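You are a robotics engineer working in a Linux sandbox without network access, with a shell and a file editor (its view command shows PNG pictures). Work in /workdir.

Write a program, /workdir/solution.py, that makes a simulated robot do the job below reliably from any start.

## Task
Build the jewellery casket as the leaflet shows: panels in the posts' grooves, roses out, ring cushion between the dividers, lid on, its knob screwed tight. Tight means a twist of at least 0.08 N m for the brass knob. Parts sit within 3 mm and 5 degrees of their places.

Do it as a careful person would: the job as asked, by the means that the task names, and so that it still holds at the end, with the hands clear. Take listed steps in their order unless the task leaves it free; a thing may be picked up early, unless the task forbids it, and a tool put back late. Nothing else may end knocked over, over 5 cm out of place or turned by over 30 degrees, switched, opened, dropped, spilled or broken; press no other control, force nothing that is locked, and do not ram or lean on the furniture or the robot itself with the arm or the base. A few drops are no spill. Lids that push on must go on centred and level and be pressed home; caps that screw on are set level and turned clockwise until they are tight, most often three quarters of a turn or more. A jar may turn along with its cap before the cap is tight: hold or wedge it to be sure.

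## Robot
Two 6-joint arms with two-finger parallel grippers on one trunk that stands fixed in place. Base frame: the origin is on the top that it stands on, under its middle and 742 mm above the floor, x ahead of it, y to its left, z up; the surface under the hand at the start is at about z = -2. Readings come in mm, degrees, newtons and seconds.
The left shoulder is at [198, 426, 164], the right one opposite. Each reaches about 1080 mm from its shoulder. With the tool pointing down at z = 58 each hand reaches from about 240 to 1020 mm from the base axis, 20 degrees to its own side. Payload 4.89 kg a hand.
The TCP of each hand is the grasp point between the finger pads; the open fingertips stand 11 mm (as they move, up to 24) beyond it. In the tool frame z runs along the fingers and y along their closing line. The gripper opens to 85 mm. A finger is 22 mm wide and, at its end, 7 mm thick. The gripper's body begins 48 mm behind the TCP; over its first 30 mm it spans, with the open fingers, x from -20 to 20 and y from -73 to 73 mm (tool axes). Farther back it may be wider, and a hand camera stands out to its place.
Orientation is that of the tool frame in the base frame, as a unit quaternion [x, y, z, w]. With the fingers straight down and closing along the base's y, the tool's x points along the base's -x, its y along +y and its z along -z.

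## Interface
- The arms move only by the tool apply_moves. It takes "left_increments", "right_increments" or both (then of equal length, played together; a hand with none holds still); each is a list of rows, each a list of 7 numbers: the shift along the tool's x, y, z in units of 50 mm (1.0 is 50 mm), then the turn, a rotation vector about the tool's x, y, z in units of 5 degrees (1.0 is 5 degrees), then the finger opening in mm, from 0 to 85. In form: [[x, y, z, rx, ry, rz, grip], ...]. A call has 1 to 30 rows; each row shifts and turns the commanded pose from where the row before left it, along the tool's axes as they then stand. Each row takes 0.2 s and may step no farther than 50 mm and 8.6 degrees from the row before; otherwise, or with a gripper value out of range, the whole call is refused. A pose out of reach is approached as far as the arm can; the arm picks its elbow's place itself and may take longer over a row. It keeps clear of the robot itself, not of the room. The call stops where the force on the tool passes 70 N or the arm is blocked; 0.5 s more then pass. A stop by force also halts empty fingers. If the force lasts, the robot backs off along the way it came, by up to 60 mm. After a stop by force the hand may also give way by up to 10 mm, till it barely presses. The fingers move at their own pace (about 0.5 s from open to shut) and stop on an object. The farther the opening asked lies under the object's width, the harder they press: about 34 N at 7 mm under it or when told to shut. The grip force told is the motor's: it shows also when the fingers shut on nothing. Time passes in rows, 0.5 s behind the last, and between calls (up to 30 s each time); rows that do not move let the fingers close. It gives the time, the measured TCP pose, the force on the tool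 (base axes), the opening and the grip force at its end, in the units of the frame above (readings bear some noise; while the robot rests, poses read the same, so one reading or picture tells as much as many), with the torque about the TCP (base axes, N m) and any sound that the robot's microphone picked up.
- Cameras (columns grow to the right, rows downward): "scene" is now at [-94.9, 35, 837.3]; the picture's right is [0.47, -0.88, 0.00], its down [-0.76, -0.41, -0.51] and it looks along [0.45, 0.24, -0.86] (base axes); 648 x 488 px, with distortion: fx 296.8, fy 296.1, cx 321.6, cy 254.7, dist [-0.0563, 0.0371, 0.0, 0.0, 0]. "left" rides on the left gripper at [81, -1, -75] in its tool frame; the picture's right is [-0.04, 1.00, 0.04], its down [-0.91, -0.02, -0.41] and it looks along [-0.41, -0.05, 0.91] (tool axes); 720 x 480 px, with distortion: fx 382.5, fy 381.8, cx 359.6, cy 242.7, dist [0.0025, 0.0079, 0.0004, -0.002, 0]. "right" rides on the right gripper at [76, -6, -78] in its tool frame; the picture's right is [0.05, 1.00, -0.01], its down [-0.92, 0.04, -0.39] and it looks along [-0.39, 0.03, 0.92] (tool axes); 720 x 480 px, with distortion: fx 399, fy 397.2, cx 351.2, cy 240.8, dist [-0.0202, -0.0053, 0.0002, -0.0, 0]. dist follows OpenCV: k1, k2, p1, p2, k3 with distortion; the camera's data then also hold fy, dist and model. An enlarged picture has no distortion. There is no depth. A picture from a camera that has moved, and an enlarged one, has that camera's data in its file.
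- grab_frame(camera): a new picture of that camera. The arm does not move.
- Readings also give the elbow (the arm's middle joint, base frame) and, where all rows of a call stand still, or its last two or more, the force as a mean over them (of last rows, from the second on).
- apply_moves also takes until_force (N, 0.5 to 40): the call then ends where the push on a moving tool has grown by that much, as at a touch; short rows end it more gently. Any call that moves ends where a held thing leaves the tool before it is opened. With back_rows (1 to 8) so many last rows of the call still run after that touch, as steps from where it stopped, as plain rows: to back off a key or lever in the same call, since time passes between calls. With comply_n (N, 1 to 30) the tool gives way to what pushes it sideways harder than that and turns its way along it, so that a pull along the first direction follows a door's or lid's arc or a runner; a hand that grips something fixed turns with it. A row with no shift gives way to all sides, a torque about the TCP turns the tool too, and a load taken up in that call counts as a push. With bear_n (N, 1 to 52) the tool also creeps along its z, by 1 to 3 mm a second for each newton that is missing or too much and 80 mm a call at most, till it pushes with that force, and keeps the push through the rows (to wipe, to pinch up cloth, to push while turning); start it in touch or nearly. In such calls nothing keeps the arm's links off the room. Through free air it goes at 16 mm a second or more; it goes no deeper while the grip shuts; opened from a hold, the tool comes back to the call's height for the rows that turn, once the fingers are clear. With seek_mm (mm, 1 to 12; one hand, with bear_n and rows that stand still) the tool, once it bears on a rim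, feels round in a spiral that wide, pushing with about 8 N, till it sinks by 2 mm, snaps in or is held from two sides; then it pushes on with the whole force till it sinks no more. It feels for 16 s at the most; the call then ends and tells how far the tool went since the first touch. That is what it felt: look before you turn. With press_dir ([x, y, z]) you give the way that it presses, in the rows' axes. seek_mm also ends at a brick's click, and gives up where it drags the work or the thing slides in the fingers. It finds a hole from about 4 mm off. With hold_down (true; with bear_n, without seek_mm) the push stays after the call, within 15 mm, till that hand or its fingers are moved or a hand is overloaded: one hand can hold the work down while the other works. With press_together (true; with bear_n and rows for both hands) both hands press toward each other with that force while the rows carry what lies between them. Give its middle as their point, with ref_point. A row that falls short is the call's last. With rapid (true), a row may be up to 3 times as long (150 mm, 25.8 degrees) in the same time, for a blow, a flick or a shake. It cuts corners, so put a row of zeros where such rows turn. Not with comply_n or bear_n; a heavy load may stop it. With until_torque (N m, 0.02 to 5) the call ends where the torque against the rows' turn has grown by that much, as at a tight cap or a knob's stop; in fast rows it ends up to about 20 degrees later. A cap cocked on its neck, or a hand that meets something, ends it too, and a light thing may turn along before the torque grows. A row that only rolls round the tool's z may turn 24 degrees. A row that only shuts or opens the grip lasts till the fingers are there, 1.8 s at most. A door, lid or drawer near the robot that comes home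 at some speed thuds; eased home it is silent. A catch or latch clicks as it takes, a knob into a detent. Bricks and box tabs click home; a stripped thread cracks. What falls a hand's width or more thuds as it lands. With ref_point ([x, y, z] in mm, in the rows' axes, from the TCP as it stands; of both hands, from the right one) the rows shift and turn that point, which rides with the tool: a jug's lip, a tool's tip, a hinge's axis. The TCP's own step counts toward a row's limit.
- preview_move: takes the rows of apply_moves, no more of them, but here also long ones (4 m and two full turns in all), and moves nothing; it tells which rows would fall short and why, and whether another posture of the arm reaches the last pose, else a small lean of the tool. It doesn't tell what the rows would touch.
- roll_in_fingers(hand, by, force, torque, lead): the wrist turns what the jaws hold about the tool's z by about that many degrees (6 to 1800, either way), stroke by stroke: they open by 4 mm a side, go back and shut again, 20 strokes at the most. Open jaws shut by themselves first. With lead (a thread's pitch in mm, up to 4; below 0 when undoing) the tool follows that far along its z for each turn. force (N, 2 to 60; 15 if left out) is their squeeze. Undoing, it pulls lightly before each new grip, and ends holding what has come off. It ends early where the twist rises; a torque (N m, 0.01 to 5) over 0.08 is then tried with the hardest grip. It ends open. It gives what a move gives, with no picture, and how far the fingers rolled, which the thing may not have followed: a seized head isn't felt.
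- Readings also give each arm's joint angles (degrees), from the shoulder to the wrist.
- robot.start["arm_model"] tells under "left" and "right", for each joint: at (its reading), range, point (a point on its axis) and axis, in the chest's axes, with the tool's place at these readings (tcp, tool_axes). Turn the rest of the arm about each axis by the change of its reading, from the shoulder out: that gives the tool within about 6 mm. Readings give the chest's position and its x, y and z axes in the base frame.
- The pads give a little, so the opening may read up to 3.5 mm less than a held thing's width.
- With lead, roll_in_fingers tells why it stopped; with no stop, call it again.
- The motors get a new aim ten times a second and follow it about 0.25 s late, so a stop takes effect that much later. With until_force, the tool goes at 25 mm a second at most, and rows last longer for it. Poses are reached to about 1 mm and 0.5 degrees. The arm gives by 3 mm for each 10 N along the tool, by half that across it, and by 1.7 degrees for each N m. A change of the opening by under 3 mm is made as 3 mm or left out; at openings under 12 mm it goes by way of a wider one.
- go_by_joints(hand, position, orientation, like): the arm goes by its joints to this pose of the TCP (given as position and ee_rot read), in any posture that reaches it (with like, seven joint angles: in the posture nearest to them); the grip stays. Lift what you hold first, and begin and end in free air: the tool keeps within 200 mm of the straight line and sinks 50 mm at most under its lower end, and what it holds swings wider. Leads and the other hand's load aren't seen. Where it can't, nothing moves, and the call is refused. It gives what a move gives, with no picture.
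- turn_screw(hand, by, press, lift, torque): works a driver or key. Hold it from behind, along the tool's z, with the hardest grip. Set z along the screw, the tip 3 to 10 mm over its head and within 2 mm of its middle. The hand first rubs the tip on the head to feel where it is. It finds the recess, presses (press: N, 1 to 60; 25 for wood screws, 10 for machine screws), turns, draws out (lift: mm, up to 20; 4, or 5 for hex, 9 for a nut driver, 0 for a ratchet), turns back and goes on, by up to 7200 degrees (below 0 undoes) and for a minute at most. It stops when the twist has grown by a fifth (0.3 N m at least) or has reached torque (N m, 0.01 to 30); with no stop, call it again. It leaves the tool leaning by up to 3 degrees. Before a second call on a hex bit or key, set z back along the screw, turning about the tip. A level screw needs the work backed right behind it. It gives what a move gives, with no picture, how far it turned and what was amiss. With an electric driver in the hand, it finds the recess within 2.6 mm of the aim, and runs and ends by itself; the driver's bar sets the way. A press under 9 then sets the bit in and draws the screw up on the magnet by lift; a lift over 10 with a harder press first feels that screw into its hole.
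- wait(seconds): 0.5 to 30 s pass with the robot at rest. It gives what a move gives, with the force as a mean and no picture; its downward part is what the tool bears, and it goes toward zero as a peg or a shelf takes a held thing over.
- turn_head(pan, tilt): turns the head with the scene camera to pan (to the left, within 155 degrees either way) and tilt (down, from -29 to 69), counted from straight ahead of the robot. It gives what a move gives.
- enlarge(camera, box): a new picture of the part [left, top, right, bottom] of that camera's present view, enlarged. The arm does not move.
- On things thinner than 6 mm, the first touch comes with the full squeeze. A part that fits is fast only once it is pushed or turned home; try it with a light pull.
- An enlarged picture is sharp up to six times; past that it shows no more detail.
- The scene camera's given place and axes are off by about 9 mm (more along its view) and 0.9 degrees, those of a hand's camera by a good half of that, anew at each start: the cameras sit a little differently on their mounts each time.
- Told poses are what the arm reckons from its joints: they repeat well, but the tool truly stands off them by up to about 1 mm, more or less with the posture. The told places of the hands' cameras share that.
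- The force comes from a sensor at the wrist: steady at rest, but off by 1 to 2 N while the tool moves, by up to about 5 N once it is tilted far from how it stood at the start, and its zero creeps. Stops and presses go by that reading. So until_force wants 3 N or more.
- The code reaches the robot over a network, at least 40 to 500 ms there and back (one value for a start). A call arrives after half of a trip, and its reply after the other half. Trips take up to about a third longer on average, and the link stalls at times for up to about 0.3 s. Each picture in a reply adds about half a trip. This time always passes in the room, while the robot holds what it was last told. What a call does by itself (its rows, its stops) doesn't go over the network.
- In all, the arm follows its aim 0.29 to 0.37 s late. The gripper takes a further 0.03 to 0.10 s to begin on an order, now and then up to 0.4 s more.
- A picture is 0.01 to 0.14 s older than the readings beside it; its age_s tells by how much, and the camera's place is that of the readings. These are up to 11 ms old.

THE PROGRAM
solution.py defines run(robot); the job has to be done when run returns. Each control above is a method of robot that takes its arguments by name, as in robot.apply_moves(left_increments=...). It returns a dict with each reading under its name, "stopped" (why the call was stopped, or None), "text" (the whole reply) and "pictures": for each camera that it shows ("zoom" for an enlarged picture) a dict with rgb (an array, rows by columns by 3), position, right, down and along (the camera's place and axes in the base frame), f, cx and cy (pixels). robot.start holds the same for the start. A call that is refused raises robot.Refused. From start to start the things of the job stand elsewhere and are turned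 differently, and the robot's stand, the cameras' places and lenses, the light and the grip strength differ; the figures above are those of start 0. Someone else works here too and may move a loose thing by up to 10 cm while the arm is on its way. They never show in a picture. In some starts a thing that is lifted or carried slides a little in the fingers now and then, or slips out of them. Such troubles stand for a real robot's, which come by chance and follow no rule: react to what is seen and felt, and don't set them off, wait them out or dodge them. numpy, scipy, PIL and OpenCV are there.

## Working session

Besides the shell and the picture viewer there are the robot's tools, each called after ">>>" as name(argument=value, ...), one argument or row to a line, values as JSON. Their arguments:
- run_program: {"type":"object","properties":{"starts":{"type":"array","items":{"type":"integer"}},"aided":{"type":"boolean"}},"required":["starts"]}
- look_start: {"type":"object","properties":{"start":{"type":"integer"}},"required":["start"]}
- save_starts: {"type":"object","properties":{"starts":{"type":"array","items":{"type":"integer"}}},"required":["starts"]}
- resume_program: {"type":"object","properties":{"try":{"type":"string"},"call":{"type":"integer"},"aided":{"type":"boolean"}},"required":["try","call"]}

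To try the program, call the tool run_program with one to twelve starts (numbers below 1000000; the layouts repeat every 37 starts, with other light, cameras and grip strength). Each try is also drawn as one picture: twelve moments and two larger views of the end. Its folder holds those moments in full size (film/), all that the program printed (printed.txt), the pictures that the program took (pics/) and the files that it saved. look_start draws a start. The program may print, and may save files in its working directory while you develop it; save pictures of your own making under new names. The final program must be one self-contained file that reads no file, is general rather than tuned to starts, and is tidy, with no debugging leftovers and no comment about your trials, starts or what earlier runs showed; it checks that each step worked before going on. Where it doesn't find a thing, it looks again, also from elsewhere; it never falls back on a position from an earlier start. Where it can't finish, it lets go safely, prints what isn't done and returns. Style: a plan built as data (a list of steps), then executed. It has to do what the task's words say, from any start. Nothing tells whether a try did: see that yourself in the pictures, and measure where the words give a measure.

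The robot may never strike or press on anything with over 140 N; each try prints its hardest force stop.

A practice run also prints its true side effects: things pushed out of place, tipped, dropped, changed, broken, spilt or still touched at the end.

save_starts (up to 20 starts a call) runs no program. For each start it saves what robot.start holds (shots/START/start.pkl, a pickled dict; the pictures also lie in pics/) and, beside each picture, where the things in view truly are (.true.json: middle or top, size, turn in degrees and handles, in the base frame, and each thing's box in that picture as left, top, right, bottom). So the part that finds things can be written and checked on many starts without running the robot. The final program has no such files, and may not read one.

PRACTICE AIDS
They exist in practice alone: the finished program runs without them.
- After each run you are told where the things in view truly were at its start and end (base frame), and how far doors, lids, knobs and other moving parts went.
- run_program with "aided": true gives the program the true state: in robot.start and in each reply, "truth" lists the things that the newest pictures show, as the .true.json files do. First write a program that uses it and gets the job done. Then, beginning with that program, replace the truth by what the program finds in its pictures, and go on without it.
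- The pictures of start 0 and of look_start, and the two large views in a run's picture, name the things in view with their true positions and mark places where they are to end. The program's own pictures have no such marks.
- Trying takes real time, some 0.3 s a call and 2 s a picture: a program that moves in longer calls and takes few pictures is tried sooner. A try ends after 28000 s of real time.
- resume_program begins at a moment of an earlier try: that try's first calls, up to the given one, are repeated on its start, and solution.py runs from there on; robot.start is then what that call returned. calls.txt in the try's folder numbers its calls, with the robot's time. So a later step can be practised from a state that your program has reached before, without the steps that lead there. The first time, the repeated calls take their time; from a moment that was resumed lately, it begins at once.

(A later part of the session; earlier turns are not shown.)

>>> run_program(
  starts=[185,186,187,188,189,190,191,192,193,194,195,196],
)

```text
start 185: the program ran to its end; ended at 1618 s after 797 calls; force stops 0; side effects: none; picture: runs/019_start185/film.png
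truly, at the start (base frame, mm): corner post middle [342.0, 489.0, 38.0], turned 52.0 degrees; corner post middle [330.0, 432.0, 39.0], turned 60.0 degrees; corner post middle [297.0, 392.0, 39.0], turned -129.0 degrees; corner post middle [265.0, 352.0, 39.0], turned -30.0 degrees; long rose panel middle [597.0, 463.0, 32.0], turned 50.0 degrees; long rose panel middle [646.0, 444.0, 32.0], turned 61.0 degrees; short rose panel middle [496.0, 535.0, 32.0], turned 55.0 degrees; short rose panel middle [457.0, 583.0, 32.0], turned 51.0 degrees; divider middle [557.0, 509.0, 24.0], turned 51.0 degrees; divider middle [486.0, 566.0, 24.0], turned 51.0 degrees; ring cushion middle [196.0, 246.0, 22.0], turned 62.0 degrees; casket lid middle [303.0, 126.0, 28.0], turned 51.0 degrees; brass knob middle [158.0, 167.0, 20.0], turned 116.0 degrees; casket leaflet middle [625.0, 180.0, 131.0], turned -128.0 degrees; yellow shorts middle [189.0, -118.0, 31.0], its own corners (two of the hem, then the upper outer ends) [[149.0, -153.0, -1.0], [244.0, -224.0, 0.0], [323.0, -148.0, 2.0], [224.0, -33.0, 1.0]], the middle of its top edge [260.0, -155.0, 0.0], 18% lying open; casket plinth middle [425.0, 321.0, 19.0], turned -129.0 degrees
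truly, at the end (base frame, mm): corner post middle [335.0, 293.0, 44.0], turned -39.0 degrees; corner post middle [416.0, 227.0, 44.0], turned 51.0 degrees; short rose panel middle [376.0, 260.0, 50.0], turned -40.0 degrees; casket lid middle [427.0, 322.0, 80.0], turned 48.0 degrees; brass knob middle [427.0, 321.0, 95.0], turned -152.0 degrees; casket plinth middle [426.0, 321.0, 19.0], turned -129.0 degrees; blue work board middle [394.0, 346.0, 9.0], turned -129.0 degrees; casket leaflet middle [625.0, 180.0, 131.0], turned -128.0 degrees
The casket is built.

start 186: the program ran to its end; ended at 1855 s after 895 calls; force stops 0; side effects: none; picture: runs/019_start186/film.png
truly, at the start (base frame, mm): corner post middle [273.0, 421.0, 31.0], turned 45.0 degrees; corner post middle [226.0, 364.0, 32.0], turned 126.0 degrees; corner post middle [192.0, 330.0, 32.0], turned 37.0 degrees; corner post middle [111.0, 295.0, 31.0], turned 98.0 degrees; long rose panel middle [474.0, 387.0, 25.0], turned -134.0 degrees; long rose panel middle [528.0, 349.0, 25.0], turned 51.0 degrees; short rose panel middle [382.0, 476.0, 25.0], turned 11.0 degrees; short rose panel middle [423.0, 415.0, 25.0], turned 49.0 degrees; divider middle [339.0, 521.0, 18.0], turned 55.0 degrees; divider middle [413.0, 447.0, 18.0], turned 46.0 degrees; ring cushion middle [96.0, 198.0, 16.0], turned -69.0 degrees; casket lid middle [190.0, 86.0, 22.0], turned 43.0 degrees; brass knob middle [58.0, 112.0, 14.0], turned -154.0 degrees; casket leaflet middle [487.0, 86.0, 127.0], turned -133.0 degrees; casket plinth middle [305.0, 253.0, 13.0], turned -134.0 degrees; earring box middle [478.0, 894.0, 2.0], turned -152.0 degrees
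truly, at the end (base frame, mm): corner post middle [219.0, 236.0, 37.0], turned -45.0 degrees; corner post middle [289.0, 166.0, 37.0], turned 45.0 degrees; corner post middle [323.0, 341.0, 37.0], turned -134.0 degrees; long rose panel middle [272.0, 289.0, 42.0], turned -135.0 degrees; short rose panel middle [254.0, 201.0, 42.0], turned -45.0 degrees; casket lid middle [307.0, 253.0, 70.0], turned 43.0 degrees; brass knob middle [307.0, 254.0, 85.0], turned -33.0 degrees; casket plinth middle [306.0, 254.0, 13.0], turned -135.0 degrees; blue work board middle [279.0, 279.0, 4.0], turned -134.0 degrees; casket leaflet middle [487.0, 86.0, 127.0], turned -133.0 degrees
truly, parts that move: pink mailer right inner wall turns from 90 (shut) to 0 (open) degrees: 0 at the start, 0 to 0 on the way, 0 at the end
The casket is built.

start 187: the program ran to its end; ended at 1459 s after 828 calls; force stops 0; side effects: none; picture: runs/019_start187/film.png
truly, at the start (base frame, mm): corner post middle [410.0, 531.0, 37.0], turned -133.0 degrees; corner post middle [345.0, 414.0, 38.0], turned -133.0 degrees; corner post middle [312.0, 378.0, 38.0], turned 47.0 degrees; corner post middle [234.0, 300.0, 37.0], turned 41.0 degrees; long rose panel middle [595.0, 442.0, 32.0], turned 47.0 degrees; long rose panel middle [627.0, 413.0, 32.0], turned 47.0 degrees; short rose panel middle [469.0, 560.0, 32.0], turned 11.0 degrees; short rose panel middle [501.0, 531.0, 32.0], turned 47.0 degrees; divider middle [532.0, 501.0, 24.0], turned 47.0 degrees; divider middle [569.0, 457.0, 24.0], turned 47.0 degrees; ring cushion middle [191.0, 256.0, 22.0], turned -110.0 degrees; casket lid middle [300.0, 134.0, 28.0], turned 39.0 degrees; brass knob middle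 [157.0, 184.0, 21.0], turned 36.0 degrees; casket leaflet middle [648.0, 197.0, 132.0], turned -132.0 degrees; casket plinth middle [428.0, 303.0, 20.0], turned -133.0 degrees; yellow shorts middle [165.0, -122.0, 33.0], its own corners (two of the hem, then the upper outer ends) [[124.0, -154.0, 1.0], [213.0, -230.0, 1.0], [297.0, -161.0, 3.0], [206.0, -39.0, 3.0]], the middle of its top edge [234.0, -163.0, 1.0], 18% lying open
truly, at the end (base frame, mm): corner post middle [414.0, 214.0, 43.0], turned 47.0 degrees; corner post middle [342.0, 282.0, 43.0], turned -42.0 degrees; short rose panel middle [378.0, 249.0, 49.0], turned -44.0 degrees; casket lid middle [429.0, 303.0, 77.0], turned 46.0 degrees; brass knob middle [429.0, 303.0, 91.0], turned -3.0 degrees; casket plinth middle [429.0, 303.0, 20.0], turned -133.0 degrees; blue work board middle [401.0, 328.0, 10.0], turned -133.0 degrees; casket leaflet middle [648.0, 197.0, 132.0], turned -132.0 degrees
put the lid on: the arm stopped: stopped in row 4 (left hand): the held thing left the tool; the commanded pose is now the measured one
The casket is built.

start 188: the program ran to its end; ended at 1377 s after 841 calls; force stops 0; side effects: none; picture: runs/019_start188/film.png
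truly, at the start (base frame, mm): corner post middle [415.0, 496.0, 36.0], turned -41.0 degrees; corner post middle [333.0, 401.0, 37.0], turned -134.0 degrees; corner post middle [299.0, 366.0, 37.0], turned -134.0 degrees; corner post middle [265.0, 331.0, 37.0], turned -134.0 degrees; long rose panel middle [583.0, 424.0, 30.0], turned -134.0 degrees; long rose panel middle [614.0, 394.0, 30.0], turned 46.0 degrees; short rose panel middle [491.0, 514.0, 30.0], turned 74.0 degrees; short rose panel middle [552.0, 454.0, 30.0], turned 46.0 degrees; divider middle [460.0, 544.0, 23.0], turned 46.0 degrees; divider middle [538.0, 474.0, 23.0], turned 55.0 degrees; ring cushion middle [181.0, 255.0, 21.0], turned -39.0 degrees; casket lid middle [285.0, 123.0, 26.0], turned 53.0 degrees; brass knob middle [160.0, 165.0, 19.0], turned -69.0 degrees; casket leaflet middle [558.0, 104.0, 131.0], turned -135.0 degrees; casket plinth middle [413.0, 289.0, 18.0], turned -134.0 degrees; blue work board middle [386.0, 315.0, 9.0], turned -134.0 degrees
truly, at the end (base frame, mm): corner post middle [325.0, 269.0, 41.0], turned -44.0 degrees; corner post middle [394.0, 200.0, 41.0], turned 45.0 degrees; short rose panel middle [359.0, 235.0, 47.0], turned -45.0 degrees; casket lid middle [413.0, 288.0, 75.0], turned 44.0 degrees; brass knob middle [413.0, 288.0, 90.0], turned -7.0 degrees; casket plinth middle [412.0, 288.0, 18.0], turned -135.0 degrees; blue work board middle [386.0, 315.0, 9.0], turned -134.0 degrees; casket leaflet middle [558.0, 104.0, 131.0], turned -135.0 degrees
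The casket is built.

start 189: the program ran to its end; ended at 2132 s after 1297 calls; force stops 0; side effects: none; picture: runs/019_start189/film.png
truly, at the start (base frame, mm): corner post middle [333.0, 437.0, 35.0], turned 43.0 degrees; corner post middle [248.0, 346.0, 35.0], turned 140.0 degrees; corner post middle [215.0, 316.0, 35.0], turned 140.0 degrees; corner post middle [172.0, 268.0, 35.0], turned -151.0 degrees; long rose panel middle [528.0, 355.0, 29.0], turned 43.0 degrees; long rose panel middle [575.0, 312.0, 29.0], turned 53.0 degrees; short rose panel middle [499.0, 386.0, 29.0], turned -175.0 degrees; short rose panel middle [441.0, 449.0, 29.0], turned 80.0 degrees; divider middle [412.0, 481.0, 22.0], turned 43.0 degrees; divider middle [470.0, 418.0, 22.0], turned 43.0 degrees; ring cushion middle [152.0, 173.0, 20.0], turned 76.0 degrees; casket lid middle [222.0, 72.0, 26.0], turned 40.0 degrees; brass knob middle [52.0, 144.0, 18.0], turned -178.0 degrees; casket leaflet middle [481.0, 24.0, 130.0], turned -135.0 degrees; casket plinth middle [352.0, 229.0, 17.0], turned -137.0 degrees; blue work board middle [326.0, 257.0, 8.0], turned -137.0 degrees
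truly, at the end (base frame, mm): corner post middle [264.0, 215.0, 41.0], turned -47.0 degrees; corner post middle [330.0, 142.0, 41.0], turned 43.0 degrees; short rose panel middle [297.0, 179.0, 46.0], turned -48.0 degrees; casket lid middle [352.0, 229.0, 74.0], turned 42.0 degrees; brass knob middle [352.0, 229.0, 89.0], turned 24.0 degrees; casket plinth middle [352.0, 229.0, 17.0], turned -137.0 degrees; blue work board middle [326.0, 257.0, 8.0], turned -137.0 degrees; casket leaflet middle [481.0, 24.0, 130.0], turned -135.0 degrees
stand the posts in the plinth: the arm stopped: stopped in row 25 (left hand): the held thing left the tool; the commanded pose is now the measured one
stand the posts in the plinth: the post does not go home
slide the short panels into the grooves, roses out: the arm stopped: stopped in row 14 (left hand): the held thing left the tool; the commanded pose is now the measured one
slide the short panels into the grooves, roses out: the short panel does not go home
The casket is built.

start 190: the program ran to its end; ended at 1474 s after 884 calls; force stops 0; side effects: none; picture: runs/019_start190/film.png
truly, at the start (base frame, mm): corner post middle [415.0, 459.0, 36.0], turned -139.0 degrees; corner post middle [378.0, 427.0, 36.0], turned -139.0 degrees; corner post middle [331.0, 416.0, 35.0], turned 128.0 degrees; corner post middle [301.0, 313.0, 35.0], turned -103.0 degrees; long rose panel middle [627.0, 405.0, 29.0], turned 46.0 degrees; long rose panel middle [656.0, 399.0, 29.0], turned 41.0 degrees; short rose panel middle [543.0, 528.0, 29.0], turned -139.0 degrees; short rose panel middle [540.0, 557.0, 29.0], turned -144.0 degrees; divider middle [600.0, 463.0, 22.0], turned -138.0 degrees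; divider middle [571.0, 495.0, 22.0], turned -139.0 degrees; ring cushion middle [216.0, 283.0, 20.0], turned -77.0 degrees; casket lid middle [315.0, 141.0, 26.0], turned -79.0 degrees; brass knob middle [143.0, 209.0, 18.0], turned 38.0 degrees; casket leaflet middle [636.0, 146.0, 130.0], turned -138.0 degrees; yellow shorts middle [147.0, -87.0, 31.0], its own corners (two of the hem, then the upper outer ends) [[102.0, -115.0, -1.0], [184.0, -200.0, -1.0], [274.0, -139.0, 1.0], [195.0, -9.0, 1.0]], the middle of its top edge [211.0, -134.0, -1.0], 18% lying open; casket plinth middle [449.0, 310.0, 17.0], turned -139.0 degrees
truly, at the end (base frame, mm): corner post middle [425.0, 223.0, 41.0], turned 43.0 degrees; corner post middle [361.0, 298.0, 41.0], turned -48.0 degrees; short rose panel middle [392.0, 261.0, 46.0], turned -50.0 degrees; casket lid middle [448.0, 310.0, 75.0], turned 39.0 degrees; brass knob middle [448.0, 310.0, 89.0], turned 14.0 degrees; casket plinth middle [449.0, 309.0, 17.0], turned -139.0 degrees; blue work board middle [425.0, 338.0, 8.0], turned -139.0 degrees; casket leaflet middle [636.0, 146.0, 130.0], turned -138.0 degrees
The casket is built.

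start 191: the program ran to its end; ended at 1490 s after 808 calls; force stops 0; side effects: none; picture: runs/019_start191/film.png
truly, at the start (base frame, mm): corner post middle [347.0, 411.0, 35.0], turned 51.0 degrees; corner post middle [315.0, 372.0, 35.0], turned -129.0 degrees; corner post middle [283.0, 333.0, 35.0], turned -120.0 degrees; corner post middle [259.0, 263.0, 34.0], turned 85.0 degrees; long rose panel middle [583.0, 405.0, 28.0], turned 43.0 degrees; long rose panel middle [606.0, 391.0, 28.0], turned 51.0 degrees; short rose panel middle [436.0, 538.0, 28.0], turned -99.0 degrees; short rose panel middle [468.0, 504.0, 28.0], turned 51.0 degrees; divider middle [502.0, 476.0, 21.0], turned 51.0 degrees; divider middle [537.0, 447.0, 21.0], turned 78.0 degrees; ring cushion middle [212.0, 186.0, 19.0], turned 126.0 degrees; casket lid middle [289.0, 72.0, 25.0], turned 51.0 degrees; brass knob middle [101.0, 117.0, 17.0], turned -138.0 degrees; earring box middle [528.0, 892.0, 4.0], turned 176.0 degrees; casket leaflet middle [545.0, 64.0, 128.0], turned -129.0 degrees; hair slide box middle [624.0, 843.0, 3.0], turned -117.0 degrees
truly, at the end (base frame, mm): corner post middle [399.0, 171.0, 40.0], turned 50.0 degrees; corner post middle [320.0, 236.0, 40.0], turned -39.0 degrees; short rose panel middle [359.0, 203.0, 46.0], turned -40.0 degrees; casket lid middle [408.0, 264.0, 75.0], turned 50.0 degrees; brass knob middle [408.0, 264.0, 90.0], turned 34.0 degrees; casket plinth middle [408.0, 264.0, 16.0], turned -129.0 degrees; blue work board middle [378.0, 288.0, 6.0], turned -129.0 degrees; casket leaflet middle [545.0, 64.0, 128.0], turned -129.0 degrees
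find the work board: the camera cannot be brought there
The casket is built.

start 192: the program ran to its end; ended at 2128 s after 1055 calls; force stops 0; side effects: none; picture: runs/019_start192/film.png
truly, at the start (base frame, mm): corner post middle [422.0, 438.0, 36.0], turned 25.0 degrees; corner post middle [413.0, 396.0, 37.0], turned -136.0 degrees; corner post middle [339.0, 379.0, 16.0], turned -1.0 degrees; corner post middle [283.0, 312.0, 36.0], turned 74.0 degrees; long rose panel middle [665.0, 413.0, 30.0], turned 44.0 degrees; long rose panel middle [693.0, 404.0, 30.0], turned 41.0 degrees; short rose panel middle [617.0, 478.0, 30.0], turned 7.0 degrees; short rose panel middle [647.0, 430.0, 30.0], turned 43.0 degrees; divider middle [546.0, 544.0, 23.0], turned 77.0 degrees; divider middle [574.0, 506.0, 23.0], turned 44.0 degrees; ring cushion middle [257.0, 223.0, 21.0], turned 28.0 degrees; casket lid middle [375.0, 98.0, 27.0], turned 48.0 degrees; brass knob middle [225.0, 147.0, 19.0], turned 135.0 degrees; casket leaflet middle [671.0, 136.0, 131.0], turned -134.0 degrees; casket plinth middle [491.0, 281.0, 18.0], turned -136.0 degrees; yellow shorts middle [211.0, -132.0, 32.0], its own corners (two of the hem, then the upper outer ends) [[168.0, -162.0, 0.0], [254.0, -242.0, 0.0], [341.0, -176.0, 2.0], [255.0, -51.0, 2.0]], the middle of its top edge [278.0, -175.0, 0.0], 18% lying open
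truly, at the end (base frame, mm): corner post middle [404.0, 264.0, 42.0], turned -45.0 degrees; corner post middle [473.0, 193.0, 42.0], turned 45.0 degrees; short rose panel middle [438.0, 229.0, 47.0], turned -46.0 degrees; casket lid middle [492.0, 280.0, 76.0], turned 42.0 degrees; brass knob middle [492.0, 280.0, 91.0], turned 107.0 degrees; casket plinth middle [492.0, 281.0, 18.0], turned -135.0 degrees; blue work board middle [465.0, 308.0, 9.0], turned -136.0 degrees; casket leaflet middle [671.0, 136.0, 131.0], turned -134.0 degrees
stand the dividers in the lining: the arm stopped: stopped in row 5 (left hand): the held thing left the tool; the commanded pose is now the measured one
The casket is built.

start 193: the program ran to its end; ended at 1322 s after 801 calls; force stops 0; side effects: none; picture: runs/019_start193/film.png
truly, at the start (base frame, mm): corner post middle [321.0, 402.0, 37.0], turned -98.0 degrees; corner post middle [281.0, 339.0, 38.0], turned -148.0 degrees; corner post middle [245.0, 307.0, 38.0], turned 32.0 degrees; corner post middle [209.0, 275.0, 38.0], turned 41.0 degrees; long rose panel middle [534.0, 321.0, 31.0], turned 45.0 degrees; long rose panel middle [558.0, 283.0, 31.0], turned 45.0 degrees; short rose panel middle [449.0, 412.0, 31.0], turned 48.0 degrees; short rose panel middle [501.0, 374.0, 31.0], turned 41.0 degrees; divider middle [406.0, 469.0, 24.0], turned -173.0 degrees; divider middle [493.0, 400.0, 24.0], turned -132.0 degrees; ring cushion middle [139.0, 171.0, 22.0], turned 37.0 degrees; casket lid middle [219.0, 63.0, 28.0], turned 36.0 degrees; brass knob middle [78.0, 131.0, 20.0], turned -139.0 degrees; casket leaflet middle [518.0, 53.0, 132.0], turned -135.0 degrees; casket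 plinth middle [351.0, 222.0, 19.0], turned -139.0 degrees; blue work board middle [327.0, 250.0, 10.0], turned -139.0 degrees
truly, at the end (base frame, mm): corner post middle [263.0, 210.0, 43.0], turned -49.0 degrees; short rose panel middle [294.0, 174.0, 48.0], turned -50.0 degrees; casket lid middle [351.0, 221.0, 76.0], turned 38.0 degrees; brass knob middle [351.0, 221.0, 90.0], turned 142.0 degrees; casket plinth middle [351.0, 222.0, 19.0], turned -139.0 degrees; blue work board middle [327.0, 250.0, 10.0], turned -139.0 degrees; casket leaflet middle [518.0, 53.0, 132.0], turned -135.0 degrees
The casket is built.

start 194: the program ran to its end; ended at 2393 s after 1802 calls; force stops 0; side effects: none; picture: runs/019_start194/film.png
truly, at the start (base frame, mm): corner post middle [425.0, 418.0, 37.0], turned 60.0 degrees; corner post middle [362.0, 363.0, 38.0], turned 140.0 degrees; corner post middle [323.0, 331.0, 38.0], turned 40.0 degrees; corner post middle [261.0, 281.0, 37.0], turned 92.0 degrees; long rose panel middle [623.0, 363.0, 31.0], turned 40.0 degrees; long rose panel middle [652.0, 329.0, 31.0], turned 40.0 degrees; short rose panel middle [507.0, 500.0, 31.0], turned -140.0 degrees; short rose panel middle [594.0, 397.0, 31.0], turned 14.0 degrees; divider middle [548.0, 450.0, 23.0], turned 29.0 degrees; divider middle [565.0, 432.0, 23.0], turned -140.0 degrees; ring cushion middle [212.0, 215.0, 21.0], turned -147.0 degrees; casket lid middle [284.0, 82.0, 27.0], turned 30.0 degrees; brass knob middle [145.0, 134.0, 19.0], turned -26.0 degrees; casket leaflet middle [568.0, 45.0, 130.0], turned -142.0 degrees; casket plinth middle [434.0, 239.0, 18.0], turned -140.0 degrees; blue work board middle [409.0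, 269.0, 9.0], turned -140.0 degrees
truly, at the end (base frame, mm): corner post middle [407.0, 149.0, 43.0], turned 40.0 degrees; corner post middle [526.0, 251.0, 43.0], turned 130.0 degrees; corner post middle [460.0, 328.0, 43.0], turned -138.0 degrees; corner post middle [342.0, 227.0, 43.0], turned -49.0 degrees; short rose panel middle [493.0, 290.0, 48.0], turned 131.0 degrees; short rose panel middle [374.0, 189.0, 48.0], turned -50.0 degrees; casket lid middle [434.0, 239.0, 78.0], turned 41.0 degrees; brass knob middle [224.0, 98.0, 19.0], turned -166.0 degrees; casket leaflet middle [568.0, 45.0, 130.0], turned -142.0 degrees; casket plinth middle [434.0, 239.0, 18.0], turned -140.0 degrees; blue work board middle [409.0, 269.0, 9.0], turned -140.0 degrees
slide the long panels into the grooves, roses out: the arm stopped: stopped in row 5 (left hand): the held thing left the tool; the commanded pose is now the measured one
start the knob on its stud: the fingers did not close on the knob
stand up what lies: the arm stopped: stopped in row 17 (left hand): the held thing left the tool; the commanded pose is now the measured one
start the knob on its stud: no knob stands ready
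start the knob on its stud: no knob stands ready
start the knob on its stud: no knob stands ready
stand up what lies: the arm stopped: stopped in row 5 (left hand): the held thing left the tool; the commanded pose is now the measured one
start the knob on its stud: the knob is not where it was thought to be
start the knob on its stud: no knob stands ready
stand up what lies: the arm stopped: stopped in row 3 (left hand): the held thing left the tool; the commanded pose is now the measured one
stand up what lies: the fingers did not close on the knob
stand up what lies: the arm stopped: stopped in row 4 (left hand): the held thing left the tool; the commanded pose is now the measured one
start the knob on its stud: no knob stands ready

start 195: the program ran to its end; ended at 1755 s after 961 calls; force stops 0; side effects: none; picture: runs/019_start195/film.png
truly, at the start (base frame, mm): corner post middle [393.0, 389.0, 36.0], turned 40.0 degrees; corner post middle [355.0, 356.0, 36.0], turned 31.0 degrees; corner post middle [316.0, 324.0, 36.0], turned 33.0 degrees; corner post middle [253.0, 278.0, 35.0], turned 175.0 degrees; long rose panel middle [616.0, 354.0, 29.0], turned 40.0 degrees; long rose panel middle [653.0, 307.0, 29.0], turned 39.0 degrees; short rose panel middle [529.0, 457.0, 29.0], turned -113.0 degrees; short rose panel middle [499.0, 501.0, 29.0], turned -128.0 degrees; divider middle [587.0, 389.0, 21.0], turned -173.0 degrees; divider middle [558.0, 423.0, 21.0], turned 40.0 degrees; ring cushion middle [192.0, 171.0, 19.0], turned 43.0 degrees; casket lid middle [281.0, 64.0, 25.0], turned 35.0 degrees; brass knob middle [108.0, 157.0, 17.0], turned 98.0 degrees; casket leaflet middle [565.0, 50.0, 128.0], turned -140.0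 degrees; casket plinth middle [426.0, 232.0, 16.0], turned -140.0 degrees; blue work board middle [401.0, 262.0, 7.0], turned -140.0 degrees
truly, at the end (base frame, mm): corner post middle [335.0, 222.0, 41.0], turned -49.0 degrees; corner post middle [400.0, 144.0, 41.0], turned 40.0 degrees; short rose panel middle [367.0, 183.0, 46.0], turned -50.0 degrees; casket lid middle [427.0, 233.0, 76.0], turned 39.0 degrees; brass knob middle [427.0, 233.0, 91.0], turned -132.0 degrees; casket plinth middle [427.0, 233.0, 16.0], turned -140.0 degrees; blue work board middle [401.0, 262.0, 7.0], turned -140.0 degrees; casket leaflet middle [565.0, 50.0, 128.0], turned -140.0 degrees
slide the short panels into the grooves, roses out: the short panel was wedged and has to be gripped anew
lay the ring cushion between the dividers: the fingers did not close on the cushion
The casket is built.

start 196: the program ran to its end; ended at 2533 s after 1532 calls; force stops 0; side effects: none; picture: runs/019_start196/film.png
truly, at the start (base frame, mm): corner post middle [415.0, 449.0, 34.0], turned -122.0 degrees; corner post middle [371.0, 407.0, 30.0], turned -36.0 degrees; corner post middle [313.0, 346.0, 35.0], turned -137.0 degrees; corner post middle [254.0, 302.0, 34.0], turned 165.0 degrees; long rose panel middle [597.0, 389.0, 29.0], turned 43.0 degrees; long rose panel middle [626.0, 358.0, 29.0], turned 43.0 degrees; short rose panel middle [470.0, 514.0, 29.0], turned 2.0 degrees; short rose panel middle [568.0, 420.0, 29.0], turned 8.0 degrees; divider middle [539.0, 451.0, 21.0], turned -137.0 degrees; divider middle [510.0, 483.0, 21.0], turned 43.0 degrees; ring cushion middle [225.0, 204.0, 20.0], turned -14.0 degrees; casket lid middle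 [290.0, 96.0, 25.0], turned 37.0 degrees; brass knob middle [152.0, 171.0, 18.0], turned 146.0 degrees; casket leaflet middle [607.0, 108.0, 130.0], turned -136.0 degrees; casket plinth middle [422.0, 264.0, 17.0], turned -137.0 degrees; blue work board middle [397.0, 291.0, 8.0], turned -137.0 degrees
truly, at the end (base frame, mm): corner post middle [335.0, 249.0, 40.0], turned -47.0 degrees; corner post middle [401.0, 178.0, 40.0], turned 43.0 degrees; short rose panel middle [368.0, 213.0, 45.0], turned -47.0 degrees; casket lid middle [422.0, 265.0, 74.0], turned 45.0 degrees; brass knob middle [422.0, 265.0, 88.0], turned -164.0 degrees; casket plinth middle [422.0, 264.0, 17.0], turned -137.0 degrees; blue work board middle [397.0, 291.0, 8.0], turned -137.0 degrees; casket leaflet middle [607.0, 108.0, 130.0], turned -136.0 degrees
stand the posts in the plinth: the arm stopped: stopped in row 26 (left hand): the held thing left the tool; the commanded pose is now the measured one
start the knob on its stud: the fingers did not close on the knob
stand up what lies: the arm stopped: stopped in row 5 (left hand): the held thing left the tool; the commanded pose is now the measured one
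The casket is built.
```

```bash
cd /workdir && cp -r src src_v5 && wc -l src/* && ls runs | tail -30 && cat tools/lg.sh tools/tr.sh tools/calls.py tools/ed.py tools/build.py dev/hooks.py
```

```text
   166 src/10_geometry.py
   237 src/20_kit.py
   204 src/30_vision.py
   222 src/40_finding.py
   122 src/45_fallen.py
   197 src/50_arm.py
   413 src/60_bench.py
   551 src/70_builder.py
  2112 total
017_start30
017_start31
017_start32
017_start33
017_start34
017_start35
018_start10
018_start11
018_start17
018_start20
018_start21
018_start26
018_start28
018_start29
018_start31
018_start32
018_start35
018_start7
019_start185
019_start186
019_start187
019_start188
019_start189
019_start190
019_start191
019_start192
019_start193
019_start194
019_start195
019_start196
#!/bin/bash
# lg.sh RUN [from-pattern] [n]
grep -v "grooves \[np\|inlay\|standing\|rose \[" /workdir/runs/$1/log.txt | cut -c1-${W:-160} | sed -n "/${2:-STEP 0}/,\$p" | head -${3:-60}
#!/bin/bash
# tr.sh RUN pattern [before] [after]
grep -m1 -B${3:-14} -A${4:-0} "$2" /workdir/runs/$1/log.txt | grep -v "grooves \[np\|inlay\|standing\|rose \[\|opened" | cut -c1-${W:-150}
"""calls.py RUN from to: brief list of calls"""
import sys;sys.path.insert(0,'/workdir/dev')
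from common import *
R=Run(sys.argv[1])
for n in range(int(sys.argv[2]),int(sys.argv[3])+1):
    _,name,kw,r=R.rec[n]
    if isinstance(r,str): print(n,name,'REFUSED',r);continue
    if 'left_position' in r and name not in('grab_frame','enlarge','preview_move'):
        print(n,name[:5],len(kw.get('left_increments',[])),'t%.0f'%r['time'],r['left_position'],np.round(r['left_joint angles']).astype(int),r['left_ft_force'],r['left_gripper_width'],(r['stopped'] or '')[:60])
    if len(sys.argv)>4: print('   ',r.get('text','')[:int(sys.argv[4])])
def sub(path,*pairs):
    p='/workdir/'+path;s=open(p).read()
    for a,b in zip(pairs[::2],pairs[1::2]):
        assert s.count(a)>=1,(path,a);s=s.replace(a,b)
    open(p,'w').write(s)
def block(path,start,end,new):
    """replace from the line containing start up to (not incl.) end"""
    p='/workdir/'+path;s=open(p).read();i=s.index(start);j=s.index(end,i+1) if end else len(s)
    open(p,'w').write(s[:i]+new+s[j:])
"""build.py [final] [stop=N] [resume=RUN:STEP] [extra=file]"""
import sys,glob,re,pickle,base64,zlib
opt=dict(a.split('=') if '=' in a else (a,1) for a in sys.argv[1:])
src='\n\n'.join(open(f).read() for f in sorted(glob.glob('/workdir/src/[0-9]*.py')))
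if 'final' in opt: src=''.join(l for l in src.splitlines(True) if not l.rstrip().endswith('#DEV'))
else:
    src+='\n\n'+open('/workdir/dev/hooks.py').read()
    if 'stop' in opt: src+='_STOP = %s\n'%opt['stop']
    if 'resume' in opt:
        run,step=opt['resume'].split(':');f=open(f'/workdir/runs/{run}/state.pkl','rb')
        while (st:=pickle.load(f))['number']!=int(step): pass
        src+='_RESUME = %r\n'%base64.b64encode(zlib.compress(pickle.dumps(st)));print('resume at call',st['n'])
    if 'extra' in opt: src+=open(opt['extra']).read()
compile(src,'solution.py','exec');open('/workdir/solution.py','w').write(src);print(len(src.splitlines()),'lines')
# ---- dev hooks
import pickle as _pk, base64 as _b64, zlib as _zl, traceback as _tb, sys as _sys
np.set_printoptions(suppress=True, precision=2, linewidth=200)
_D = dict(n=0, t=0.0, f=None, rec=None, fits=None, quiet=False)
def log(*a):
    if _D['f'] is None: _D['f'] = open('log.txt', 'w')
    print('[%d %.0f]' % (_D['n'], _D['t']), *[round(float(x), 3) if isinstance(x, float) else x for x in a], file=_D['f'], flush=True)
def P(T): return '(%.1f %.1f %.1f yaw %.1f tilt %.1f)' % (*T[:3, 3], heading(T[:3, 0]), angle_between(T[:3, 2], Z))
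def ROUND(T):
    R = np.eye(4); R[:3, :3] = np.round(T[:3, :3]); return R if abs(np.linalg.det(R) - 1) < .01 else np.eye(4)
def _dump(name, x):
    if _D.get(name) is None: _D[name] = open(name + '.pkl', 'wb')
    _pk.dump(x, _D[name]); _D[name].flush()
def _slim(r):
    r = dict(r); r['pictures'] = {c: {k: v for k, v in p.items() if k != 'rgb'} for c, p in r.get('pictures', {}).items()}; return r
class Recorder:
    def __init__(s, robot):
        s._r = robot; s.start = robot.start; s.Refused = robot.Refused; _dump('rec', (0, 'start', {}, _slim(robot.start)))
    def __getattr__(s, name):
        def call(**kw):
            _D['n'] += 1
            try: r = getattr(s._r, name)(**kw)
            except s.Refused as e:
                _dump('rec', (_D['n'], name, kw, str(e))); raise
            _D['t'] = r.get('time', _D['t'])
            for c, p in r.get('pictures', {}).items(): p['id'] = (_D['n'], c)
            _dump('rec', (_D['n'], name, kw, _slim(r)))
            if r.get('stopped') and 'asked' not in r['stopped']: log('STOPPED', r['stopped'])
            for l in r.get('text', '').splitlines():
                if any(w in l.lower() for w in ('sound', 'heard', 'micro')): log('SOUND', l)
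            return r
        return call
_vi = View.__init__
def _view_init(s, picture, lens, opening): _vi(s, picture, lens, opening); s.id = picture.get('id')
View.__init__ = _view_init
_fe = fit_edges
def fit_edges(part, views, others, slack, *a, **k):
    f = _fe(part, views, others, slack, *a, **k)
    fr = _sys._getframe(1); tag = fr.f_back.f_code.co_name + '.' + fr.f_code.co_name
    if len(views) < 8:
        _dump('fits', dict(n=_D['n'], tag=tag, kind=part.kind, scale=part.shape.scale, pose=part.pose, views=[(v.id, v.opening) for v in views], mount=views[0].lens.mount, corr=views[0].lens.correction,
                       others=np.array([np.r_[b.pose.ravel(), b.half] for b in others], np.float32), slack=slack, a=a, k=k, out=f.pose, score=f.score, worst=f.worst))
    return f
_RESUME = None
class _Stop(BaseException): pass
def skipped(b, number, name):
    if _RESUME and number < 4 and not b.troubles:
        st = _pk.loads(_zl.decompress(_b64.b64decode(_RESUME)))
        b.left.lens.mount, b.left.lens.correction, b.left.aim, b.left.asked = st['arm']
        b.bench = Bench(st['board'], st['scale']); b.bench.plinth.pose = st['plinth']
        b.bench.loose = [b.bench.part(k, p) for k, p in st['loose']]
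        for seat, p in zip(b.bench.seats, st['seats']): seat.part = None if p is None else b.bench.part(seat.kind, p)
        return number < 3 or not st.get('views')
    if not b.troubles or number in (3, 12): log('==== PLAN', number, name)
def checkpoint(b, kind, views=()):
    B = b.bench; number = _D['step'] = _D.get('step', 0) + 1
    log('==== STEP', number, kind)
    _dump('state', dict(number=number, n=_D['n'], arm=(b.left.lens.mount, b.left.lens.correction, b.left.aim, b.left.asked), scale=B.scale, plinth=B.plinth.pose, board=B.board,
          loose=[(p.kind, p.pose) for p in B.loose], seats=[s.part and s.part.pose for s in B.seats], views=[(v.id, v.opening) for v in views]))
    if number >= _STOP: raise _Stop
_run = run
def run(robot):
    if 'left' not in robot.start.get('pictures', {}) or 'arm_model' not in robot.start:
        for c in ('left', 'right'): robot.start.setdefault('pictures', {}).update(robot.grab_frame(camera=c)['pictures'])
        robot.start.setdefault('arm_model', {'left': {'point': [[60, 420, 0]]}, 'right': {'point': [[60, -420, 0]]}})
    try: _run(robot)
    except _Stop: pass
_STOP = 45
```

```bash
cd /workdir && cat src/10_geometry.py src/20_kit.py
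```

```text
"""Builds the jewellery casket as its leaflet shows.

The hand camera is first calibrated on the lid's inlay. The parts are then found in a survey of
the work board, measured closely by fitting their edges, and put in place one by one under
force guard. PLAN lists the steps; each is checked by touch and by sight before the next.
Lengths are in mm, angles in degrees, poses are 4 x 4 matrices in the base frame.
"""
import itertools
from dataclasses import dataclass
from functools import cache, cached_property

import cv2
import numpy as np
from scipy import ndimage
from scipy.optimize import least_squares
from scipy.spatial.transform import Rotation

X, Y, Z = np.eye(3)
SQUARE = np.array([[1.0, 1.0], [-1.0, 1.0], [-1.0, -1.0], [1.0, -1.0]])
CUBE = np.array(list(itertools.product((-1.0, 1.0), repeat=3)))


class Trouble(Exception):
    """A step did not go as it should; the step is tried anew after a fresh look."""


# ---------------------------------------------------------------------------- geometry

def shift(x=0.0, y=0.0, z=0.0):
    pose = np.eye(4)
    pose[:3, 3] = x, y, z
    return pose


def turn(axis, degrees=1.0):
    pose = np.eye(4)
    pose[:3, :3] = cv2.Rodrigues(np.radians(np.asarray(axis, float) * degrees))[0]
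    return pose


def motion(six):
    """The pose for a shift and a rotation vector."""
    return shift(*six[:3]) @ turn(six[3:6])


def six_of(pose):
    return np.r_[pose[:3, 3], Rotation.from_matrix(pose[:3, :3]).as_rotvec(degrees=True)]


def trued(pose):
    """The pose rid of rounding errors."""
    return motion(six_of(pose))


def frame(origin, z_axis, x_hint):
    """The pose at origin with this z axis, and its x axis as near to x_hint as can be."""
    z_axis = unit(z_axis)
    y_axis = unit(np.cross(z_axis, x_hint))
    pose = shift(*origin)
    pose[:3, :3] = np.column_stack([np.cross(y_axis, z_axis), y_axis, z_axis])
    return pose


def inverse(pose):
    back = np.eye(4)
    back[:3, :3] = pose[:3, :3].T
    back[:3, 3] = -pose[:3, 3] @ pose[:3, :3]
    return back


def carry(pose, points):
    return np.asarray(points, float) @ pose[:3, :3].T + pose[:3, 3]


def length(vectors):
    return np.linalg.norm(vectors, axis=-1)


def unit(vectors):
    vectors = np.asarray(vectors, float)
    return vectors / np.maximum(length(vectors), 1e-9)[..., None]


def dot(a, b):
    return (a * b).sum(-1)


def heading(vector):
    return np.degrees(np.arctan2(vector[1], vector[0]))


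def angle_between(a, b):
    return np.degrees(np.arccos(np.clip(dot(unit(a), unit(b)), -1, 1)))


def wrapped(degrees):
    return (degrees + 180) % 360 - 180


def apart(a, b):
    """Distance and angle between two poses."""
    six = six_of(inverse(a) @ b)
    return length(six[:3]), length(six[3:])


def raised(pose, height):
    return shift(z=height) @ pose


def twisted(pose, pivot, degrees):
    """The pose turned about the upright line through the pivot."""
    return shift(*pivot) @ turn(Z, degrees) @ shift(*-pivot) @ pose


def pointing_down(position, yaw):
    """The tool pose with the fingers straight down and the tool's x at this heading."""
    return shift(*position) @ turn(Z, yaw) @ turn(X, 180)


@dataclass
class Box:
    pose: np.ndarray
    half: np.ndarray

    @staticmethod
    def between(a, b):
        a, b = np.asarray(a, float), np.asarray(b, float)
        return Box(shift(*(a + b) / 2), np.abs(b - a) / 2)

    def moved(self, pose):
        return Box(pose @ self.pose, self.half)

    def grown(self, margin):
        return Box(self.pose, self.half + margin)

    def corners(self):
        return carry(self.pose, CUBE * self.half)

    def skin(self, step):
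        """Points spread over the surface."""
        axes = [np.linspace(-1, 1, int(np.ceil(2 * half / step)) + 1) for half in self.half]
        grid = np.stack(np.meshgrid(*axes), -1).reshape(-1, 3)
        return carry(self.pose, grid[np.abs(grid).max(1) > 0.999] * self.half)

    def distance(self, points):
        """Distance of points from the surface, below zero inside."""
        out = np.abs(carry(inverse(self.pose), points)) - self.half
        return length(np.maximum(out, 0)) + np.minimum(out.max(-1), 0)

    def hides(self, eye, points):
        """Which of the points have this box between them and the eye."""
        back = inverse(self.pose)
        eye = carry(back, eye)
        rays = carry(back, points) - eye
        rays[rays == 0] = 1e-9
        low, high = (-self.half - eye) / rays, (self.half - eye) / rays
        enter, leave = np.minimum(low, high).max(-1), np.maximum(low, high).min(-1)
        return (enter < leave) & (enter < 1) & (leave > 0)


def clearance(points, boxes, enough=15.0):
    """The least distance of the points from the boxes, capped at enough."""
    middle = (points.min(0) + points.max(0)) / 2
    radius = length(points - middle).max()
    near = [box for box in boxes if box.distance(middle) < radius + enough]
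    return min([enough] + [box.distance(points).min() for box in near])
# ---------------------------------------------------------------------------- the kit
# The parts' proportions; the kit's true size is measured as one scale factor.
# Each part's frame lies in the middle of its foot, z up as it stands in the casket.

SIZE = {
    "plinth": (199.0, 143.0, 24.6),
    "post": (17.8, 17.8, 62.6),
    "long panel": (148.0, 3.87, 49.5),
    "short panel": (92.6, 3.87, 49.5),
    "divider": (96.9, 3.87, 33.7),
    "cushion": (36.6, 95.0, 29.5),
    "lid": (190.7, 135.0, 13.9),
    "knob": (23.8, 23.8, 25.7),
}
PANELS = ("long panel", "short panel")
BOARDS = PANELS + ("divider",)
TENON, TENON_LENGTH = 10.0, 13.0
GROOVE, GROOVE_DEPTH = 4.9, 4.4
DECK, DECK_SIZE = 18.3, (192.6, 137.0)
SOCKET, SOCKET_AT = 11.0, (79.47, 51.63)
PAD_EDGES, PAD_HALF_WIDTH = (19.66, 24.07, 69.76), 48.3
LID_PLUG, INLAY, STUD, STUD_LENGTH = 5.9, (169.44, 59.98), 4.8, 7.9
LID_REST = 9.9
KNOB_PROFILE = ((15.8, 0), (10.0, 5.0), (11.0, 10.0), (23.8, 11.8), (23.8, 22.5), (17.8, 25.7))    # diameter, height

# The work board, in the frame in which the plinth lies on it: +y runs toward the leaflet.
BOARD, BOARD_MIDDLE, BOARD_THICKNESS = (675.0, 308.0), (0.0, -39.7), 9.0
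HOLDERS = [(x, -144.0) for x in (-77.4, -25.8, 25.8, 77.4)]
SLOTS = [(x, -154.2 + 45.75 * n) for x in (-260.2, -196.9) for n in range(6)]
FITTINGS = (    # x, y, width, depth, height
    [(x, y, 27.5, 27.5, 13.5) for x, y in HOLDERS]
    + [(x, y + side, 11.5, 9.0, 10.0) for x, y in SLOTS for side in (-6.8, 6.8)]
    + [(x, 29.0, 8.0, 79.0, LID_REST) for x in (175.0, 274.0)])

ANY, DARKER, PALER = range(3)    # how the picture changes outward across an edge


class Shape:
    """A part as solid boxes and as points along its edges."""

    def __init__(self, scale):
        self.scale = scale
        self.boxes = []
        self.edges = np.zeros((0, 17))

    def box(self, a, b):
        self.boxes.append(Box.between(np.multiply(a, self.scale), np.multiply(b, self.scale)))

    def add(self, shape, pose):
        edges = shape.edges.copy()
        edges[:, :15] = (edges[:, :15].reshape(-1, 3) @ pose[:3, :3].T).reshape(-1, 15)
        edges[:, :3] += pose[:3, 3]
        self.edges = np.vstack([self.edges, edges])
        self.boxes += [box.moved(pose) for box in shape.boxes]

    def edge(self, a, b, face, other, radius, step, change=ANY, outward=None):
        """An edge from a to b between two faces with these normals, rounded by radius."""
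        a, b = np.asarray(a, float), np.asarray(b, float)
        span = length(b - a)
        trim = min(radius + 0.8, span / 2) / span
        at = np.linspace(trim, 1 - trim, int(np.ceil(span * (1 - 2 * trim) / step)) + 1)
        outward = other if outward is None else outward
        rest = np.r_[unit(b - a), face, other, outward, radius * self.scale, change]
        rows = [np.r_[(a + (b - a) * t) * self.scale, rest] for t in at]
        self.edges = np.vstack([self.edges, rows])

    def rim(self, corners, z, face, radius, step, change=ANY, flat=False):
        """The edges round a level polygon; what lies left of its run is inside."""
        for a, b in zip(corners, np.roll(corners, -1, 0)):
            side = unit([b[1] - a[1], a[0] - b[0], 0])
            self.edge([*a, z], [*b, z], face, face if flat else side, radius, step, change, side)

    def prism(self, corners, low, high, radius, step):
        corners = np.asarray(corners, float)
        self.rim(corners, high, Z, radius, step)
        self.rim(corners, low, -Z, radius, step)
        runs = np.roll(corners, -1, 0) - corners
        sides = unit(np.c_[runs[:, 1], -runs[:, 0], np.zeros(len(runs))])
        for corner, before, after in zip(corners, np.roll(sides, 1, 0), sides):
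            if np.cross(before, after)[2] > 0:
                self.edge([*corner, low], [*corner, high], before, after, radius, 2 * step)

    def block(self, width, depth, low, high, radius, step):
        self.box((-width / 2, -depth / 2, low), (width / 2, depth / 2, high))
        self.prism(SQUARE * (width / 2, depth / 2), low, high, radius, step)

    def ring(self, diameter, z, upper, lower):
        """A circular edge between two faces whose normals rise by these angles."""
        for degrees in range(0, 360, 10):
            out, along = turn(Z, degrees)[:3, :2].T
            faces = [out * np.cos(rise) + Z * np.sin(rise) for rise in np.radians([upper, lower])]
            point = out * diameter / 2 + Z * z
            self.edge(point - along / 2, point + along / 2, *faces, 0, 1)


def post_shape(shape):
    """The grooves open toward +x and +y."""
    half, top = SIZE["post"][0] / 2, SIZE["post"][2]
    lip, floor = GROOVE / 2, half - GROOVE_DEPTH
    shape.prism([(-half, -half), (half, -half), (half, -lip), (floor, -lip), (floor, lip),
                 (half, lip), (half, half), (lip, half), (lip, floor), (-lip, floor),
                 (-lip, half), (-half, half)], TENON_LENGTH, top, 0.4, 1.5)
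    for a, b in (((-half, -half), (floor, floor)), ((-half, -half), (half, -lip)),
                 ((-half, -half), (-lip, half)), ((lip, lip), (half, half))):
        shape.box((*a, TENON_LENGTH), (*b, top))
    shape.block(TENON, TENON, 0, TENON_LENGTH + 1, 0.8, 1.5)


def plinth_shape(shape):
    width, depth, top = SIZE["plinth"]
    deck = np.divide(DECK_SIZE, 2)
    shape.box((-width / 2, -depth / 2, 0), (width / 2, depth / 2, 5))
    shape.box((*-deck, 0), (*deck, DECK))
    for corner in SQUARE:
        shape.rim(corner * SOCKET_AT + SQUARE[::-1] * SOCKET / 2, DECK, Z, 0.4, 2, DARKER)
    inner, near, far = PAD_EDGES
    for a, b in ((-far, -near), (-inner, inner), (near, far)):
        shape.box((a, -PAD_HALF_WIDTH, DECK), (b, PAD_HALF_WIDTH, top))
        shape.rim(SQUARE * ((b - a) / 2, PAD_HALF_WIDTH) + ((a + b) / 2, 0), top, Z, 1.0, 4, PALER)


def lid_shape(shape):
    width, depth, top = SIZE["lid"]
    shape.block(width, depth, LID_PLUG, top, 2.0, 8)
    plug = np.subtract(SOCKET_AT, 3)
    shape.box((*-plug, 0), (*plug, LID_PLUG))
    shape.box((-STUD / 2, -STUD / 2, top), (STUD / 2, STUD / 2, top + STUD_LENGTH))
    shape.rim(SQUARE * INLAY / 2, top, Z, 0, 2, DARKER, flat=True)


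def knob_shape(shape):
    profile = np.divide(KNOB_PROFILE, (2, 1))
    rises = [-90] + [heading((up, -out)) for out, up in np.diff(profile, axis=0)] + [90]
    for (radius, z), lower, upper in zip(profile, rises, rises[1:]):
        if upper > lower:
            shape.ring(2 * radius, z, upper, lower)
    for (a, low), (b, high), rise in zip(profile, profile[1:], rises[1:]):
        for x, y in np.multiply(((0.46, 0.19), (0.35, 0.35), (0.19, 0.46)), a + b):
            shape.box((-x, -y, low), (x, y, high))
        for degrees in range(0, 360, 20):
            faces = [(turn(Z, degrees + aside) @ turn(Y, -rise))[:3, 0] for aside in (-10, 10)]
            shape.edge(*carry(turn(Z, degrees), [(a, 0, low), (b, 0, high)]), *faces, 1.0, 1.0)


def shape_of(kind, scale):
    shape = Shape(scale)
    special = {"post": post_shape, "plinth": plinth_shape, "lid": lid_shape, "knob": knob_shape}
    if kind in special:
        special[kind](shape)
    else:
        width, depth, top = SIZE[kind]
        shape.block(width, depth, 0, top, 4.0 if kind == "cushion" else 0.4, 3)
    return shape


def seats_of(kind, scale):
    """The places of a kind of part on the plinth, each as the list of poses that are right for it.

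    A panel's roses face its +y."""
    x, y = np.multiply(SOCKET_AT, scale)
    deck, walls = DECK * scale, (DECK + SIZE["post"][2] - TENON_LENGTH) * scale
    if kind == "post":
        return [[shift(i * x, j * y, deck - TENON_LENGTH * scale) @ turn(Z, 180 + 90 * n)]
                for n, (i, j) in enumerate(SQUARE)]
    if kind == "long panel":
        return [[turn(Z, yaw) @ shift(0, y, deck)] for yaw in (0, 180)]
    if kind == "short panel":
        return [[turn(Z, yaw) @ shift(0, x, deck)] for yaw in (90, 270)]
    slot = (PAD_EDGES[0] + PAD_EDGES[1]) / 2 * scale
    spots = {"divider": [shift(-slot, 0, deck) @ turn(Z, 90), shift(slot, 0, deck) @ turn(Z, 90)],
             "cushion": [shift(z=SIZE["plinth"][2] * scale)],
             "lid": [shift(z=walls - LID_PLUG * scale)],
             "knob": [shift(z=walls + (SIZE["lid"][2] - LID_PLUG) * scale)]}[kind]
    return [[spot @ turn(Z, yaw) for yaw in range(0, 360, 30 if kind == "knob" else 180)]
            for spot in spots]


@dataclass(eq=False)
class Part:
    kind: str
    shape: Shape
    pose: np.ndarray

    @property
    def size(self):
        return np.multiply(SIZE[self.kind], self.shape.scale)

    @property
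    def middle(self):
        return carry(self.pose, Z * self.size[2] / 2)

    @property
    def top(self):
        return carry(self.pose, Z * self.size[2])

    @property
    def tilt(self):
        return angle_between(self.pose[:3, 2], Z)

    @property
    def fallen(self):
        """Whether it has to be stood up before it can be put in; the lid may be taken as it leans."""
        return self.tilt > 8 and self.kind != "lid"

    @property
    def body(self):
        """The part without tenon or plug, in its own frame."""
        low = {"post": TENON_LENGTH, "lid": LID_PLUG, "knob": KNOB_PROFILE[3][1]}.get(self.kind, 0) * self.shape.scale
        return Box.between((*-self.size[:2] / 2, low), self.size * (0.5, 0.5, 1))

    def at(self, pose):
        return Part(self.kind, self.shape, pose)

    def boxes(self):
        return [box.moved(self.pose) for box in self.shape.boxes]

    def hull(self):
        return Box(self.pose @ shift(z=self.size[2] / 2), self.size / 2)


# ---------------------------------------------------------------------------- the gripper

def tip_reach(opening):
    """How far the fingertips stand beyond the TCP: the fingers swing on 57 mm links."""
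    return np.sqrt(57.0 ** 2 - (opening / 2 - 5.5) ** 2) - 33.0


def finger_boxes(opening):
    tip, gap = tip_reach(opening), opening / 2
    pieces = ((11, 0, 7, 0, 38), (8, 7, 13.5, 6, 45), (15, 0, 20, 36, 60), (19, 3, 38, 47, 75))
    return [Box.between((-half, side * (gap + inner), tip - start), (half, side * (gap + outer), tip - end))
            for half, inner, outer, start, end in pieces for side in (-1, 1)]


HAND_BOXES = [Box.between((-20, -73, -78), (20, 73, -48)),      # links
              Box.between((-45, -55, -290), (45, 55, -75)),     # body and wrist
              Box.between((45, -35, -115), (108, 35, -62))]     # camera
```

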